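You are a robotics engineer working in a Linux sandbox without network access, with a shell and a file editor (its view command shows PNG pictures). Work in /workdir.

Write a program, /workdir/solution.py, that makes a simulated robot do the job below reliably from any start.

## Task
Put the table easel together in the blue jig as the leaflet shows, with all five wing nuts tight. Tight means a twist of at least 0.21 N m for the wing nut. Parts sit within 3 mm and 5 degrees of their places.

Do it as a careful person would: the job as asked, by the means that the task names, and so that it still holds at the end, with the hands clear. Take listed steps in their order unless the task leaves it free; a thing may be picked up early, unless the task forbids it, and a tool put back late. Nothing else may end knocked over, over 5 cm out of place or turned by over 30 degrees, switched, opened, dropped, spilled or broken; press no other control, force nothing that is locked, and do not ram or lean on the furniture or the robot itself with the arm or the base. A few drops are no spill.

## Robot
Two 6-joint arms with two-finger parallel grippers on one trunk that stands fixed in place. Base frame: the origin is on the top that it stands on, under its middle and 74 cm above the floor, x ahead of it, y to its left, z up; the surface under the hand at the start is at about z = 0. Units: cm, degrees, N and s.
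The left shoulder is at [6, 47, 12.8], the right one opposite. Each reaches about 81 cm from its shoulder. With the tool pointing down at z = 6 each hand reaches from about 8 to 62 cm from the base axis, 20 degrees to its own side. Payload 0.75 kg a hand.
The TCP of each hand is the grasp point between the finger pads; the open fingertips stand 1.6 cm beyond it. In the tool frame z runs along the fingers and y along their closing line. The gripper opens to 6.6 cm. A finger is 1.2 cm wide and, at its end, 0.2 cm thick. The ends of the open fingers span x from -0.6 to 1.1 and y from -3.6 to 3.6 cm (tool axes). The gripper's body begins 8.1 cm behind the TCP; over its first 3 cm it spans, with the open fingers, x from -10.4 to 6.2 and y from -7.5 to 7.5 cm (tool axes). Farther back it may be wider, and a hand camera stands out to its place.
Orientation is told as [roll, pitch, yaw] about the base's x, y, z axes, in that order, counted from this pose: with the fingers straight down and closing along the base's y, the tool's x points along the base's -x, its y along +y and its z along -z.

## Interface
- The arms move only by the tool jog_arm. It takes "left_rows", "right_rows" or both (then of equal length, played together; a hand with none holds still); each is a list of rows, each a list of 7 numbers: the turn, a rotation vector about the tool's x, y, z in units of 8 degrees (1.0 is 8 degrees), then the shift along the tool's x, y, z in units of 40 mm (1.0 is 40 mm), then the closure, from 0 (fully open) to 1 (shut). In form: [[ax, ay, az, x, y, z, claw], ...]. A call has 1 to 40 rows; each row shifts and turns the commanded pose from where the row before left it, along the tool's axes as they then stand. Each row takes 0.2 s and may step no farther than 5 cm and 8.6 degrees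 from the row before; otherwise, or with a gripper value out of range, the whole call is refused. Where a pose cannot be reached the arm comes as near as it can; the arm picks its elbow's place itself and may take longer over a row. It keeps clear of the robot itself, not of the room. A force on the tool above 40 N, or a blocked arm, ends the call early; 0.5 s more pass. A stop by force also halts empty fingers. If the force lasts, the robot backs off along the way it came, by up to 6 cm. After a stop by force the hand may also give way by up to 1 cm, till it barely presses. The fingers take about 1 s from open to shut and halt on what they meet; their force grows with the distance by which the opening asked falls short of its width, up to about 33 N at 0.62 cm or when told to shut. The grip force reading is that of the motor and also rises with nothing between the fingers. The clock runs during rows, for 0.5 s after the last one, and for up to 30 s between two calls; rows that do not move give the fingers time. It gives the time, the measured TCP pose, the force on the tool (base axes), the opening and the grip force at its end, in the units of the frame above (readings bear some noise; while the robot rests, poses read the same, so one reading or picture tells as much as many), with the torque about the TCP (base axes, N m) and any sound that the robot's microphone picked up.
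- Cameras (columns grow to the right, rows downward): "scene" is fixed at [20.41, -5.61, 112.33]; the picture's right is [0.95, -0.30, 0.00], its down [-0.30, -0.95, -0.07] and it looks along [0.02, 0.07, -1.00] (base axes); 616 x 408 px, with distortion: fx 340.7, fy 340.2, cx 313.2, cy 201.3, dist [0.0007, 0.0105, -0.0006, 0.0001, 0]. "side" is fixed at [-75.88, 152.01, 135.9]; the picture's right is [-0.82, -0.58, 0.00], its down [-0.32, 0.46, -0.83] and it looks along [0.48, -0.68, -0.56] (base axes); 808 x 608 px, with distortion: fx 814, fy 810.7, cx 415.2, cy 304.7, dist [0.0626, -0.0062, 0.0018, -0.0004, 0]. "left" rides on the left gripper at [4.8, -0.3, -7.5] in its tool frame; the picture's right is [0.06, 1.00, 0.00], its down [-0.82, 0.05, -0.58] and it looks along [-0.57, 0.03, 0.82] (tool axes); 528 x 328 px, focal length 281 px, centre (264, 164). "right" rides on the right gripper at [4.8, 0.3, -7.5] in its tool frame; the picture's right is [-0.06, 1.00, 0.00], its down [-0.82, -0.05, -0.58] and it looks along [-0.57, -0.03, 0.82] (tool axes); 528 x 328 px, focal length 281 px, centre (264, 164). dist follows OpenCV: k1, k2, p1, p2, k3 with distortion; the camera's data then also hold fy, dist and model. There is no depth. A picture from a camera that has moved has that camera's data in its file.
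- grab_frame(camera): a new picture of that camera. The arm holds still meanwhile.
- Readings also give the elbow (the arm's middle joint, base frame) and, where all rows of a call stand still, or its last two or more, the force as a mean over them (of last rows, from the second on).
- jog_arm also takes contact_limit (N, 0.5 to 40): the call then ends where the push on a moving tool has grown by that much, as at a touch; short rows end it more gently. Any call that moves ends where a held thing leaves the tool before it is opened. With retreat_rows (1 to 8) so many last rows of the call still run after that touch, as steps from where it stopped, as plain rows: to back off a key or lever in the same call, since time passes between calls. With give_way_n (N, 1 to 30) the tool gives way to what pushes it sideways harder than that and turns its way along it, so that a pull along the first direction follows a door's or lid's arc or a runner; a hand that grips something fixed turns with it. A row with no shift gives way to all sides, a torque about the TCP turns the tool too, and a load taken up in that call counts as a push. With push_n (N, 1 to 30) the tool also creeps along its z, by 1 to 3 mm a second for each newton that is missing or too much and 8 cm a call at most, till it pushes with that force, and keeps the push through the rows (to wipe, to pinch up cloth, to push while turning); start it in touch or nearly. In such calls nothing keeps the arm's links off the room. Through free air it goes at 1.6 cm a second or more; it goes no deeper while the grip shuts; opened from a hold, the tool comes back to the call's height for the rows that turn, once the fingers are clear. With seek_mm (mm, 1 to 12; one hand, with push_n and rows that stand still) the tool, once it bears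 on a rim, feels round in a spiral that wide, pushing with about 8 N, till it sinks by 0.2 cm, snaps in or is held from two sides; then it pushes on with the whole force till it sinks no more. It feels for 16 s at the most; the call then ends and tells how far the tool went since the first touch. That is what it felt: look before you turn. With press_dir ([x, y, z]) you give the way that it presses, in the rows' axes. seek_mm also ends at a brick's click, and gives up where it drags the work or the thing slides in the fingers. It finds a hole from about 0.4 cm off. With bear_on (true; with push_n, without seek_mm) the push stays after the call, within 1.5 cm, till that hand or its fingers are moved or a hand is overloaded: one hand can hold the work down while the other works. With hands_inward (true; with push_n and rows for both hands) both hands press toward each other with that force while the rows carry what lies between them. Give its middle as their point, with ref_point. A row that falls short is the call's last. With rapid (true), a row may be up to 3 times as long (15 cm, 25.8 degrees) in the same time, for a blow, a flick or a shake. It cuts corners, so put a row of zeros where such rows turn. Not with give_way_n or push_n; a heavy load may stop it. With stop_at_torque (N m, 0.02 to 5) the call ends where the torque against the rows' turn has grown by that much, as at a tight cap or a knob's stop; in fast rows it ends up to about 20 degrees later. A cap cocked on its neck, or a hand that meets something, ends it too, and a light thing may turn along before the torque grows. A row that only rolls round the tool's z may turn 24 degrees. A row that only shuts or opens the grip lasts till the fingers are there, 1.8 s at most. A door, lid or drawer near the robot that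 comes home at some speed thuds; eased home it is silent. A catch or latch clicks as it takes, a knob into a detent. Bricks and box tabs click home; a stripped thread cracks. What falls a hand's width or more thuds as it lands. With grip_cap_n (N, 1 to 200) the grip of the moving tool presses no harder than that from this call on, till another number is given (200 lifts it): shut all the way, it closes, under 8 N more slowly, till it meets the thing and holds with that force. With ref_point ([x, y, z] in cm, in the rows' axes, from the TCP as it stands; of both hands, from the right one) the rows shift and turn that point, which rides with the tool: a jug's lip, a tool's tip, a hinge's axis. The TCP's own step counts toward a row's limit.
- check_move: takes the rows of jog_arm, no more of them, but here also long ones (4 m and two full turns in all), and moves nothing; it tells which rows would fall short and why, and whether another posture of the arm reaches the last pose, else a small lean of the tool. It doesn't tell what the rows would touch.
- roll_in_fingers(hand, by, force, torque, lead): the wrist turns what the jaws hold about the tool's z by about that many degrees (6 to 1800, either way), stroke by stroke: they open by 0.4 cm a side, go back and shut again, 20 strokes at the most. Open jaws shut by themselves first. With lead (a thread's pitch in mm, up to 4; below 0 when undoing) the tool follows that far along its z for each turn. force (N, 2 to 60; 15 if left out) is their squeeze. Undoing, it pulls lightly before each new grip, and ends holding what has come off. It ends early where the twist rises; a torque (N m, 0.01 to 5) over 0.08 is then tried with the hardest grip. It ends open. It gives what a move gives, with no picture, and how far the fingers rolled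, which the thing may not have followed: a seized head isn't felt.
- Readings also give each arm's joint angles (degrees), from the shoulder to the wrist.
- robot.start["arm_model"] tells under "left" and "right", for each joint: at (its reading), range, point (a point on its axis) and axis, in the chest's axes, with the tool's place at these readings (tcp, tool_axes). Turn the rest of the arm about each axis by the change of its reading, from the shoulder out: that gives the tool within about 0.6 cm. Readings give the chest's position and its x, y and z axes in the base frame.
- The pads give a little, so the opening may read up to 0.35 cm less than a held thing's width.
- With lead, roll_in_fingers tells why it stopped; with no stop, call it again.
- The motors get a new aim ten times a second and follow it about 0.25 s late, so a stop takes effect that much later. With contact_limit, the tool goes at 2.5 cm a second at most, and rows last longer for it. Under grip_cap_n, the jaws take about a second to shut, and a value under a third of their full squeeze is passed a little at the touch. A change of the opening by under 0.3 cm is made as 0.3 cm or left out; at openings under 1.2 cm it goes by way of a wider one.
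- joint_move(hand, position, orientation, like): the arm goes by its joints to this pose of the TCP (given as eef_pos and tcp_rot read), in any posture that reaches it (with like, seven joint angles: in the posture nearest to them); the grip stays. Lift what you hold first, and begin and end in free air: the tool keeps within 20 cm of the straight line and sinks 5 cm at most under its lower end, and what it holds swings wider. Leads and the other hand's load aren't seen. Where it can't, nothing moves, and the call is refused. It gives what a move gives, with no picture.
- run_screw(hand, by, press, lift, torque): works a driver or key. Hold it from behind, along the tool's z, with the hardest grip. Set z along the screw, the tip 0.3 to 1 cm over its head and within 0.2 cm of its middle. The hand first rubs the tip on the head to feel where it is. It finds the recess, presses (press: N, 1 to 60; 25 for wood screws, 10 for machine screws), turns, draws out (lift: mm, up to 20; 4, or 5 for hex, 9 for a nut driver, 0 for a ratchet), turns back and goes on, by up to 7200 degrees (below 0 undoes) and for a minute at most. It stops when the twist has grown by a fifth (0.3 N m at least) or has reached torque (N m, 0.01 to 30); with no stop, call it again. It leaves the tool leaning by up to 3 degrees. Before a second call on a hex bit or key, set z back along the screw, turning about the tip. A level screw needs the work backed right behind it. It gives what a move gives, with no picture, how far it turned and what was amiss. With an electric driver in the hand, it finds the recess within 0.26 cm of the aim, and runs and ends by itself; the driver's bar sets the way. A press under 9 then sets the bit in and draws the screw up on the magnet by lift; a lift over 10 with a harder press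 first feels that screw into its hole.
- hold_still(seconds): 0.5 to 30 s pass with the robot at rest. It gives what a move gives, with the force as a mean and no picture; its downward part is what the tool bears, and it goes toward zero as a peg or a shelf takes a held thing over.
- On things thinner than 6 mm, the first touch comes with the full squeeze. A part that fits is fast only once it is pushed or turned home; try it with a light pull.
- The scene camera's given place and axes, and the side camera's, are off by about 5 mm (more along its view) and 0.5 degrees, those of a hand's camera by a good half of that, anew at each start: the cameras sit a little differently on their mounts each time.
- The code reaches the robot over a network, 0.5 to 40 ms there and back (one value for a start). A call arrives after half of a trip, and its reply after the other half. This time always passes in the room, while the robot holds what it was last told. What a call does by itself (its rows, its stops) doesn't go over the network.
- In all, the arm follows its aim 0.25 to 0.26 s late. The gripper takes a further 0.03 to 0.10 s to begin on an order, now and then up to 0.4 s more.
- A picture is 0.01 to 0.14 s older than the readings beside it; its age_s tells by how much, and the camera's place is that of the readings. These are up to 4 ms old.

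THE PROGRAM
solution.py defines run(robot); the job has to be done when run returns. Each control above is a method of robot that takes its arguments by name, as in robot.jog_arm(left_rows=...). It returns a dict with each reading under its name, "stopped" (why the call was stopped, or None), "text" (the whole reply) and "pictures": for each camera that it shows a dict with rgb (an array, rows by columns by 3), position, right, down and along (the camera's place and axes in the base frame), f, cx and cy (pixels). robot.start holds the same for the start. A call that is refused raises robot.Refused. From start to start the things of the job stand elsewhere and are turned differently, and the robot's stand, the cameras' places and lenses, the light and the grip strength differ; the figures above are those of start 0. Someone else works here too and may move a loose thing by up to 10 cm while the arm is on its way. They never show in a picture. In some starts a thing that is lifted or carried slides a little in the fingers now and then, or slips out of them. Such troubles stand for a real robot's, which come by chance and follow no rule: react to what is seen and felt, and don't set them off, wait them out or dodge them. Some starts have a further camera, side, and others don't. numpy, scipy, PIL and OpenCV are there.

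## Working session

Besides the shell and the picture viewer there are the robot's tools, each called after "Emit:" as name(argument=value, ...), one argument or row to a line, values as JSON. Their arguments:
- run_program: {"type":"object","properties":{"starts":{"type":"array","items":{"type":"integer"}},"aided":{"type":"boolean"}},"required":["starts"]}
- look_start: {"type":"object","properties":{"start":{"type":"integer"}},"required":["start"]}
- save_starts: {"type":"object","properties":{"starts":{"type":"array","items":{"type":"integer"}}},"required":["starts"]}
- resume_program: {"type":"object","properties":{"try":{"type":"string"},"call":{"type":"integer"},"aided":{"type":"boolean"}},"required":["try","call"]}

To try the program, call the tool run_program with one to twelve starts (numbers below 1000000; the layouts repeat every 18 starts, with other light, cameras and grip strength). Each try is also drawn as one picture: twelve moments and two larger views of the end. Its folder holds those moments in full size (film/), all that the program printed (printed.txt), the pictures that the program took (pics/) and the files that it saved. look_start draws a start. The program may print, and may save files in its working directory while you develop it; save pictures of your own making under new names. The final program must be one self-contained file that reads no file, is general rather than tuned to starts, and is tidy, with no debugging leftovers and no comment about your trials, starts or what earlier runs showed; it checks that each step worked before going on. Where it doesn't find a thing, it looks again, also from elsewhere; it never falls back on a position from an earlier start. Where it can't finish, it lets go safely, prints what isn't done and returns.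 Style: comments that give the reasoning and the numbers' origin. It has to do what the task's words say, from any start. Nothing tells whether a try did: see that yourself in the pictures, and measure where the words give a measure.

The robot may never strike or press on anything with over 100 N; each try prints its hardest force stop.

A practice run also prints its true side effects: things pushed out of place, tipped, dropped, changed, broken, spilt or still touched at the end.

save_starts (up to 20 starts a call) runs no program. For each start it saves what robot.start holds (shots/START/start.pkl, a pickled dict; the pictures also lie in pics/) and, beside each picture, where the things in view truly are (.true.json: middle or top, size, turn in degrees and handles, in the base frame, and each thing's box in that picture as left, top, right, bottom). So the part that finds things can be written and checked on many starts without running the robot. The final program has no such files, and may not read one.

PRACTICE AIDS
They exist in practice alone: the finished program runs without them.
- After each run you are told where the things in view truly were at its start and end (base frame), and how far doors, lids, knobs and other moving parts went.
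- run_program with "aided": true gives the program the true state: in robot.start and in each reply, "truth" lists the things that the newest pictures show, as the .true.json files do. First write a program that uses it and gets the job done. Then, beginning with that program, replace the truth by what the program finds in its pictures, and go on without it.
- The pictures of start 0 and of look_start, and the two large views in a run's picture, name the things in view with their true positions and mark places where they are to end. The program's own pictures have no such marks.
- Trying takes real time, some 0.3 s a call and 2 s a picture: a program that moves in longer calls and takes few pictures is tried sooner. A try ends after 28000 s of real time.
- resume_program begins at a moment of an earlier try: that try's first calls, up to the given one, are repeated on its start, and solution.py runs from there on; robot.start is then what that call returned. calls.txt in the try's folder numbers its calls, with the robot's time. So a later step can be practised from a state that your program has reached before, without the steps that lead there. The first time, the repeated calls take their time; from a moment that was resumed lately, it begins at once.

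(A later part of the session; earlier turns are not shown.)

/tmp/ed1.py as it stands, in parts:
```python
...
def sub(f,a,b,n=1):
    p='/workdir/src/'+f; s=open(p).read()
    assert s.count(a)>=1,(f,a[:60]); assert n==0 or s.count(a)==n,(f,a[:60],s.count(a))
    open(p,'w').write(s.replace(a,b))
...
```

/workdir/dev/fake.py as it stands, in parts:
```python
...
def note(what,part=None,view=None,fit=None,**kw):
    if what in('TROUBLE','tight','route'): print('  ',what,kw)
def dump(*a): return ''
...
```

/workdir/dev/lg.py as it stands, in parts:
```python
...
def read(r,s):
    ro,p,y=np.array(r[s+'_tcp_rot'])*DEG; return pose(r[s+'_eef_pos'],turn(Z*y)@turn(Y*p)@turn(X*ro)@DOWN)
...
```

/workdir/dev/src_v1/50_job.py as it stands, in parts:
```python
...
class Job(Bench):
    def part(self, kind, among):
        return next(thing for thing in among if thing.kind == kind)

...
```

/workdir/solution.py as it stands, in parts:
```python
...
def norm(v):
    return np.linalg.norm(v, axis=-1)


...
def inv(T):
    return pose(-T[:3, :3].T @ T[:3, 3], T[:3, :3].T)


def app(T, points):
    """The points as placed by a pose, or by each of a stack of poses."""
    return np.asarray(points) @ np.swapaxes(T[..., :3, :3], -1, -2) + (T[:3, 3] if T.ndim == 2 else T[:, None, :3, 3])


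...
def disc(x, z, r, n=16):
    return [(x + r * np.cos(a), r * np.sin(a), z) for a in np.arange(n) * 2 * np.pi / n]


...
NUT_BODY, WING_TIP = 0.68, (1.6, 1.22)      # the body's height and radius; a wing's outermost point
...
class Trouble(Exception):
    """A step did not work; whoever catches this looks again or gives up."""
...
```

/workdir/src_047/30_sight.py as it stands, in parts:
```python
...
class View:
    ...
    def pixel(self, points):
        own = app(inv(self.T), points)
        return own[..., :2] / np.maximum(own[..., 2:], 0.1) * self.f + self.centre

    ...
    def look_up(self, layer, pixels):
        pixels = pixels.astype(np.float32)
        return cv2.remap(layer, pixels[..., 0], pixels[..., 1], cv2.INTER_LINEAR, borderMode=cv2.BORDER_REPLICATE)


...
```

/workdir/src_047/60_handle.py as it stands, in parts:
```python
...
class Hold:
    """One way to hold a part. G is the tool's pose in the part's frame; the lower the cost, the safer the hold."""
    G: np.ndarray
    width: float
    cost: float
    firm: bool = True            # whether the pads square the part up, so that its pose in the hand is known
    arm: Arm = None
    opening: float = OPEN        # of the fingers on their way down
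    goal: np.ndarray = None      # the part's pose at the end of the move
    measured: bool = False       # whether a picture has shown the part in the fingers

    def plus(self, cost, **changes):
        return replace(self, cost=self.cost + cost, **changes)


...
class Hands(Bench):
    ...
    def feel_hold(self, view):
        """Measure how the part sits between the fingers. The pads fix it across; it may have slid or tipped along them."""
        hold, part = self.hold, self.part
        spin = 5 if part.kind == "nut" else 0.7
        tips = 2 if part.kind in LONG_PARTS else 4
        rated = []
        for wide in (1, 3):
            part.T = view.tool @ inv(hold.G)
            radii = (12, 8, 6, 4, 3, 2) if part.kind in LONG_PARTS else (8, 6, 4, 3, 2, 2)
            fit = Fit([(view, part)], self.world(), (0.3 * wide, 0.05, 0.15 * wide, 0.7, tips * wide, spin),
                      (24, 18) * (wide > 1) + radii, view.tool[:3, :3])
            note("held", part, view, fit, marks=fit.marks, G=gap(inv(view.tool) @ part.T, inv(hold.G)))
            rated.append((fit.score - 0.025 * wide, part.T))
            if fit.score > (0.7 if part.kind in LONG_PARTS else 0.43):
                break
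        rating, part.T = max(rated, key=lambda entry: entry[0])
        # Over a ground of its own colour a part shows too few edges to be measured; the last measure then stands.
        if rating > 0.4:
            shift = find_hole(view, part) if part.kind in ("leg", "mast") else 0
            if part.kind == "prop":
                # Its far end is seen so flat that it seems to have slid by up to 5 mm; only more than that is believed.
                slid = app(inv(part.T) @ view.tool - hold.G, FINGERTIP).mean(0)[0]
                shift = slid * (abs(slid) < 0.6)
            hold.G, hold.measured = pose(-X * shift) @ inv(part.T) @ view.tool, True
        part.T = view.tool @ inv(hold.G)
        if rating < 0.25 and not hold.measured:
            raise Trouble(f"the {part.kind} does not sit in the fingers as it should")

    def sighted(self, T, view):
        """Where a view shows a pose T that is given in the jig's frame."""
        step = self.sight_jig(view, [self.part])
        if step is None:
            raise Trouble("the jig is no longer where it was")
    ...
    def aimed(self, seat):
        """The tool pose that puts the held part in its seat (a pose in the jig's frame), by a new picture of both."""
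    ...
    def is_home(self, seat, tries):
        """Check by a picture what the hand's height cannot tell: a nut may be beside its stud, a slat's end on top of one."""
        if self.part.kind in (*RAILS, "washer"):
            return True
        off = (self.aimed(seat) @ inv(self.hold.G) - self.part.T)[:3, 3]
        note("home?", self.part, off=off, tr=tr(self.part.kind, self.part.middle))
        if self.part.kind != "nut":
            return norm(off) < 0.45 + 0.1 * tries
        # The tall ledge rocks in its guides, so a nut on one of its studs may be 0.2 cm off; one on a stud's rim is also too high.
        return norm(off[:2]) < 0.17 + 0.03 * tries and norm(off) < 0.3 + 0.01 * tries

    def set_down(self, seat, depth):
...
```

```bash
cd /workdir; cat /tmp/bore2.py; sed -n 1,60p dev/fake.py
```

```text
import os,glob,re,pickle
exec(open('/workdir/dev/core.py').read())
def load(f,held):
    held=max(held,key=lambda x:float(re.search(r'nut ([\d.]+)/',x)[1]))
    n=int(re.search(r'#(\d+)',held)[1]); D=pickle.load(open(os.path.dirname(f)+f'/v{n:03d}.pkl','rb'))
    rgb=cv2.imdecode(D[0],1); T,ff,c=D[2],D[4],D[5]; N=[t[1] for t in D[6] if t[2]][0]
    return cv2.GaussianBlur(rgb.astype(np.float32),(0,0),.7),inv(T)@N,ff,c
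def samp(V,p):
    q=app(V[1],np.array(p,float)); q=q[...,:2]/q[...,2:]*V[2]+V[3]
    return cv2.remap(V[0],q[None,:,0].astype(np.float32),q[None,:,1].astype(np.float32),cv2.INTER_LINEAR)[0].mean(-1)
R=[]
for f in sorted(glob.glob('/workdir/runs/03[5-7]_start*/notes.txt')):
    L=open(f).read().split('\n')
    for i,l in enumerate(L):
        if 'home? nut' in l:
            off=np.array(re.search(r'off=(\S+)',l)[1].split(','),float)
            tr=re.search(r'tr=\[([^\]]+)\]y(\S+?)t(\d+)',l); z=float(tr[1].split(',')[2]) if tr else 0
            call=lambda x:re.search(r'\[(\d+)',x)[1]
            H=[x for x in L[max(0,i-12):i] if 'held nut' in x]; now=[x for x in H if call(x)==call(l)]; H=[x for x in H if x not in now]; bef=[x for x in H if call(x)==call(H[-1])]
            R.append((f[14:26],z in(7.8,8.4),off,load(f,bef),load(f,now)))
rim=np.array([r[1] for r in R]); print(rim.sum(),len(R))
for name,pts in dict(top=disc(0,NUT_BODY,.15,8)+[(0,0,NUT_BODY)],mid=disc(0,.5,.12,8)+[(0,0,.5)],axis=[(0,y,z) for y in(-.1,0,.1) for z in(.35,.45,.55,.65)]).items():
  for stat,fn in dict(min=np.min,q25=lambda v:np.percentile(v,25),med=np.median).items():
    q=np.array([fn(samp(r[4],pts))/fn(samp(r[3],pts)) for r in R])
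    print(name,stat,'ok',np.sort(q[~rim])[[90,-10,-5,-3,-2,-1]].round(2),'rim',np.sort(q[rim]).round(2))
print('---')
a=np.arange(8)*np.pi/4
def manual(n,u,v,r):
    im=cv2.GaussianBlur(cv2.imread(glob.glob(f'/workdir/runs/047_start291/pics/{n}_*.png')[0]).astype(np.float32),(0,0),.7)
    q=np.r_[np.c_[u+r*36*np.cos(a),v+r*30*np.sin(a)],[[u,v]]].astype(np.float32)
    return cv2.remap(im,q[None,:,0],q[None,:,1],cv2.INTER_LINEAR)[0].mean(-1)
print(manual(986,253.6,129.7,.15).round(),manual(996,253.8,129.5,.15).round(),manual(1243,253.6,131.5,.15).round(),manual(1264,253.8,131,.15).round(),sep='\n')
pts=disc(0,NUT_BODY,.15,8)+[(0,0,NUT_BODY)]
for name,fn in dict(mean=np.mean,top3=lambda v:np.sort(v)[:5].mean(),mn=np.min).items():
    q=np.array([fn(samp(r[4],pts))/fn(samp(r[3],pts)) for r in R])
    print(name,'ok',np.sort(q[~rim])[[90,-20,-10,-7,-5,-4,-3,-2,-1]].round(2),'rim',np.sort(q[rim]).round(2),'291',fn(manual(996,253.8,129.5,.15))/fn(manual(986,253.6,129.7,.15)))
    print([(r[0][-3:],round(x,2),round(norm(r[2]),2)) for r,x in zip(R,q) if x>.4 and not r[1]])
"""smoke test of the motion code with an ideal robot"""
exec(open('/workdir/dev/dry.py').read().split("def one(n)")[0])
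from scipy.spatial.transform import Rotation as Ro
def note(what,part=None,view=None,fit=None,**kw):
    if what in('TROUBLE','tight','route'): print('  ',what,kw)
def dump(*a): return ''
Logged.last={}
class Fake:
    class Refused(Exception): pass
    def __init__(s,b): s.b=b; s.T={a.side:a.read for a in b.arms}; s.op={a.side:6.6 for a in b.arms}; s.n=0; s.clock=0; s.calls=0
    def jog_arm(s,**kw):
        r=dict(stopped=None,text=''); M=0; s.calls+=1
        for side in s.T:
            for row in kw.get(side+'_rows',[]):
                v=np.array(row); assert norm(v[3:6])*4<=5 and (norm(v[:3])*8<=8.6 or (not v[[0,1,3,4,5]].any() and abs(v[2])*8<=24)) and 0<=v[6]<=1,row
                s.T[side]=s.T[side]@pose(v[3:6]*4,turn(v[:3]*8*DEG)); s.op[side]=OPEN*(1-v[6]); s.clock+=.2
                q=joints_of(side,s.T[side])
                if ((q<LOWEST)|(q>HIGHEST)).any(): print('range',q/DEG)
            if 'stop_at_torque' in kw: s.n+=.5
            y,p,ro=Ro.from_matrix(s.T[side][:3,:3]@DOWN.T).as_euler('ZYX',degrees=True)
            r.update({side+'_tcp_rot':[ro,p,y],side+'_eef_pos':s.T[side][:3,3],side+'_opening':max(s.op[side],s.w),side+'_force':[0,0,0],side+'_ft_torque':[0,0,.5*(s.n>12)]})
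        s.clock+=.5; return r
for n in map(int,sys.argv[1:]):
    b=make(n); F=Fake(b); F.w=0
    for a in b.arms: a.robot=F; a.see=lambda:None
    b.locate=lambda kind,avoid:min([t for t in b.loose if t.kind==kind],key=lambda t:norm(t.middle-b.jig.middle))
    b.refit=lambda v,p:True; b.feel_hold=lambda v:setattr(b.part,'T',b.hold.arm.T@inv(b.hold.G)); b.sight_jig=lambda *a,**k:np.eye(4); b.review=lambda *a:None; b.round_view=lambda p:()
    def examine(p):
        if tilt(p.T)>45: z=p.corners[:,2].min(); p.T=level(*p.T[:3,3],heading(p.T[:3,0]))@pose(R=turn(X*115*DEG*np.sign(p.T[2,1]))); p.T=raised(p.T,z-p.corners[:,2].min())
        return p
    b.examine=examine; b.measure=lambda arm,kind,seat,m=None:Thing(kind,b.jig.T@seat)
    pick=b.pick
    def pk(part,hold): F.w=hold.width-.1; F.n=0; pick(part,hold)
    b.pick=pk; old=b.stroke; c=[0]
    def stroke(*a,**k):
        c[0]+=1
        if c[0] in(4,64): raise Trouble('practice')
        return old(*a,**k)
    b.stroke=stroke; sd=b.set_down; d=[0]
    def set_down(*a):
        d[0]+=1; sd(*a)
        if d[0]==3: raise Trouble('practice 2')
    b.set_down=set_down
    b.done={st[0]:None for st in b.steps()[:4]}; b.work(); print(n,list(b.done),b.troubles,round(F.clock),F.calls)
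    b.stand_clear()
```

```bash
cd /workdir; cat runs/047_start291/printed.txt | cut -c1-200; ls runs/047_start291 | head; sed -n 72,135p src/20_shapes.py
```

```text
Trouble with the middle nut: the nut does not get tight.
Trouble with the head rail's left nut: no hand can take the nut as it lies.
Trouble with the head rail's left nut: no hand can take the nut as it lies.
Trouble with the head rail's left nut: no hand can take the nut as it lies.
Trouble with the head rail's left nut: no hand can take the nut as it lies.
Trouble with the head rail's left nut: no hand can take the nut as it lies.
Trouble with the head rail's left nut: no hand can take the nut as it lies.
Trouble with the head rail's left nut: no hand can take the nut as it lies.
Not done: the head rail's left nut.
calls.txt
film
film.png
pics
printed.txt
solution.py
    return Solid(disc(x, foot, r) + disc(x, top - 0.1, r) + disc(x, top, r - 0.1), material)


def bar(half_length, half_width, height, bevel=0.2):
    """A rail's wood, with its rounded long edges."""
    xs = -half_length, half_length
    return Solid(box(xs, (-half_width, half_width), (bevel, height - bevel))
                 + box(xs, (bevel - half_width, half_width - bevel), (0, height)), WOOD, shallow=50)


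def through(x, thickness, r):
    return [(x, thickness, r, 1), (x, 0, r, -1)]


# The jig's x runs from the ledge's seat to the head rail's; the origin is
# under the middle of its plate.
PLATE, RISER = 1.6, 3.8              # heights of the two seats
LEDGE_X, HEAD_X = -9.0, 9.0
LEDGE_HEIGHT, RAIL_HEIGHT = 3.4, 1.2
LEDGE_STUD, HEAD_STUD = 9.2, 6.0     # the outer studs' distance from the middle
STUD, LONG_STUD, DOWEL = 1.9, 2.5, 1.0
SLAT, LEAF = 1.1, 0.3                # thickness of legs and mast, and of the prop's brass leaf
BOARD, STAND = 1.1, (9, -6, 1.9)      # the boards' thickness; the top of the washer's stand on the rail board
OPEN = 6.6


def jig_shape():
    def guide(xs, ys, z):
        xs, ys = sorted(xs), sorted(ys)
        return Solid(box(xs, ys, (z, z + 0.7))
                     + box((xs[0] + 0.2, xs[1] - 0.2), (ys[0] + 0.2, ys[1] - 0.2), (z + 0.9,)), WOOD)

    solids = [Solid(box((-15, 15), (-13.5, 13.5), (0.15, PLATE)), BLUE, 0.6),
              Solid(box((HEAD_X - 2.4, HEAD_X + 2.4), (-9.5, 9.5), (PLATE, RISER)), WOOD)]
    for x, z, half_width, half_length in ((HEAD_X, RISER, 1.14, 8.1), (LEDGE_X, PLATE, 1.04, 11.08)):
        for s in (1, -1):
            cheek = s * (half_length - 3.55), s * (half_length - 0.55)
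            solids += [guide((x + t * half_width, x + t * (half_width + 1.12)), cheek, z) for t in (1, -1)]
            solids.append(guide((x - 1.2, x + 1.2), (s * half_length, s * (half_length + 1.12)), z))
    return Shape(solids)


NUT_BODY, WING_TIP = 0.68, (1.6, 1.22)      # the body's height and radius; a wing's outermost point
WASHER, WASHER_RADIUS = 0.3, 0.9


def nut_shape():
    wing = [(0.43, 0.79), (0.72, 0.15), (1.45, 0.7), WING_TIP, (1.48, 1.75), (0.93, 1.76)]
    solids = [Solid(disc(0, 0, NUT_BODY, 20) + disc(0, NUT_BODY, NUT_BODY, 20), BRASS, 0.2)]
    solids += [Solid([(s * x, y, z) for x, z in wing for y in (-0.12, 0.12)], BRASS, 0.2) for s in (1, -1)]
    return Shape(solids, through(0, NUT_BODY, 0.23))


# One finger in the tool frame, its y counted from the pad: a tapering blade and a round knuckle.
TIP, TIP_X = 1.67, 0.33              # a fingertip's edge lies this far along the tool's z; its middle, along x
FINGERTIP = box((TIP_X - 0.48, TIP_X + 0.48), (0.01, 0.25), (TIP,))
MID_BLADE = box((-1.95, 1.79), (0.51, 2.44), (-3.27,))
BLADE = FINGERTIP + box((2.04,), (0.6, 3.0), (-4.5,)) + box((-2.95, 1.0), (0.78, 3.6), (-6,))
KNUCKLE = [(x, y, z) for y in (0.65, 2.6) for x, z in
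           ((1.9, -3.9), (2.4, -4.3), (2.6, -4.8), (2.6, -5.4), (2.3, -5.8), (1.5, -6.6), (1.0, -4.3), (0, -7))]


def lower_blade():
    """Points all over the lowest 5 cm of a finger, for checking what it would touch."""
```

```bash
cd /workdir; cat > /tmp/ed10.py <<'EOF'
exec(open('/tmp/ed1.py').read())
sub('60_handle.py','''    measured: bool = False       # whether a picture has shown the part in the fingers
''','''    measured: bool = False       # whether a picture has shown the part in the fingers
    bore: float = 1.0            # how bright a nut's bore was in the last such picture
''')
sub('60_handle.py','''            raise Trouble(f"the {part.kind} does not sit in the fingers as it should")
''','''            raise Trouble(f"the {part.kind} does not sit in the fingers as it should")
        if part.kind == "nut":
            # The darker half of nine points in the bore's mouth, so that a glint does not count.
            mouth = view.pixel(app(part.T, disc(0, NUT_BODY, 0.15, 8) + [(0, 0, NUT_BODY)]))
            hold.bore = np.sort(view.look_up(view.smooth, mouth[None])[0].mean(-1))[:5].mean()
''')
sub('60_handle.py','''        off = (self.aimed(seat) @ inv(self.hold.G) - self.part.T)[:3, 3]
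''','''        empty = self.hold.bore
        off = (self.aimed(seat) @ inv(self.hold.G) - self.part.T)[:3, 3]
''')
sub('60_handle.py','''        # The tall ledge rocks in its guides, so a nut on one of its studs may be 0.2 cm off; one on a stud's rim is also too high.
        return norm(off[:2]) < 0.17 + 0.03 * tries and norm(off) < 0.3 + 0.01 * tries
''','''        # The tall ledge rocks in its guides, so a nut on one of its studs may be 0.2 cm off; but so is one on a stud's rim.
        # A stud that has entered the bore shuts out most of its light. Without that sign the nut has to be right on the spot.
        allowed = 0.3 + 0.01 * tries if self.hold.bore < 0.4 * empty else 0.12 + 0.03 * tries
        return norm(off[:2]) < 0.17 + 0.03 * tries and norm(off) < allowed
''')
EOF
python /tmp/ed10.py && python dev/build.py core && python dev/fake.py 4 | tail -3 | cut -c1-400; python dev/build.py final; python dev/lint.py; diff final_047.py solution.py; grep -n "def pixel" -A12 src/30_sight.py; sed -n 1,45p src/30_sight.py
```

```text
   tight {'k': 11, 'M': np.float64(0.49627307582067065), 'off': array([-0., -0., -0.]), 'op': np.float64(1.5), 'lean': np.float64(6.9999999999907345)}
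   tight {'k': 11, 'M': np.float64(0.498782025129912), 'off': array([-0.,  0., -0.]), 'op': np.float64(1.5), 'lean': np.float64(4.000000000000142)}
4 ['calibrating the right arm', 'looking over the right side', 'calibrating the left arm', 'looking over the left side', 'the ledge', 'the head rail', 'the right leg', 'the left leg', 'the mast', 'the prop', 'the washer', "the ledge's right nut", "the head rail's right nut", 'the middle nut', "the ledge's left nut", "the head rail's left nut"] ['the right leg', "the ledge's right nut", "the ledge'
1480a1481
>     bore: float = 1.0            # how bright a nut's bore was in the last such picture
1895a1897,1900
>         if part.kind == "nut":
>             # The darker half of nine points in the bore's mouth, so that a glint does not count.
>             mouth = view.pixel(app(part.T, disc(0, NUT_BODY, 0.15, 8) + [(0, 0, NUT_BODY)]))
>             hold.bore = np.sort(view.look_up(view.smooth, mouth[None])[0].mean(-1))[:5].mean()
1917a1923
>         empty = self.hold.bore
1921,1922c1927,1930
<         # The tall ledge rocks in its guides, so a nut on one of its studs may be 0.2 cm off; one on a stud's rim is also too high.
<         return norm(off[:2]) < 0.17 + 0.03 * tries and norm(off) < 0.3 + 0.01 * tries
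---
>         # The tall ledge rocks in its guides, so a nut on one of its studs may be 0.2 cm off; but so is one on a stud's rim.
>         # A stud that has entered the bore shuts out most of its light. Without that sign the nut has to be right on the spot.
>         allowed = 0.3 + 0.01 * tries if self.hold.bore < 0.4 * empty else 0.12 + 0.03 * tries
>         return norm(off[:2]) < 0.17 + 0.03 * tries and norm(off) < allowed
41:    def pixel(self, points):
42-        own = app(inv(self.T), points)
43-        return own[..., :2] / np.maximum(own[..., 2:], 0.1) * self.f + self.centre
44-
45-    def point(self, pixel, z):
46-        """Where a pixel's ray meets height z."""
47-        ray = self.T[:3, :3] @ np.r_[(pixel - self.centre) / self.f, 1]
48-        return self.T[:3, 3] + ray * (z - self.T[2, 3]) / ray[2]
49-
50-    def shows(self, pixels):
51-        u, v = np.moveaxis(np.clip(pixels, 0, self.size - 1).astype(int), -1, 0)
52-        return ((pixels > 3) & (pixels < self.size - 4)).all(-1) & self.open[v, u]
53-

# ------------------------------------------------------------------ measuring in pictures

def tones(rgb):
    """Log brightness and two log colour ratios: their steps at an edge change little with light or colour cast."""
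    r, g, b = np.moveaxis(np.log(np.asarray(rgb, np.float32) + 12), -1, 0)
    return np.stack([(r + g + b) * 0.117, (r - b) * 0.7, (g - (r + b) / 2) * 1.4], -1)


def ramp(value, low, high):
    return np.clip((value - low) / (high - low), 0, 1)


TONES = tones(COLOURS)


class View:
    """A hand-camera picture, with the camera's pose T and the mask of what the fingers leave open."""

    def __init__(self, picture, opening):
        self.rgb, self.opening = picture["rgb"], opening
        self.f, self.centre = picture["f"], np.array([picture["cx"], picture["cy"]]) - 0.5
        self.size = np.array(self.rgb.shape[1::-1])
        self.smooth = cv2.GaussianBlur(self.rgb.astype(np.float32), (0, 0), 0.7)
        self.tones = tones(self.smooth)
        u, _, v = np.linalg.svd(np.stack([picture["right"], picture["down"], picture["along"]], 1))
        self.T = self.read = pose(picture["position"], u @ v)
        self.open = np.ones(self.rgb.shape[:2], bool)
        self.cast = 0.0
        self.aligned = False      # whether T has been corrected by the jig

    def place(self, tool, mount, margin=4):
        self.tool, self.T = tool, tool @ mount
        fingers = self.cover(Thing("fingers", tool, finger_shape(self.opening)))
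        self.open = cv2.dilate(fingers, np.ones((2 * margin + 1,) * 2)) == 0

    def warmth(self):
        """How surely each pixel shows wood or brass: redder than the camera's grey (cast), or a glint."""
        return np.maximum(ramp(self.tones[..., 1] - self.cast, 0.05, 0.11), ramp(self.tones[..., 0], 1.86, 1.92))

    def pixel(self, points):
        own = app(inv(self.T), points)
        return own[..., :2] / np.maximum(own[..., 2:], 0.1) * self.f + self.centre

    def point(self, pixel, z):
```

```bash
cd /workdir; cp -r src src_048; cp solution.py final_048.py; python -c "import ast;ast.parse(open('solution.py').read())"; grep -c "note(\|dump(" solution.py
```

```text
0
```

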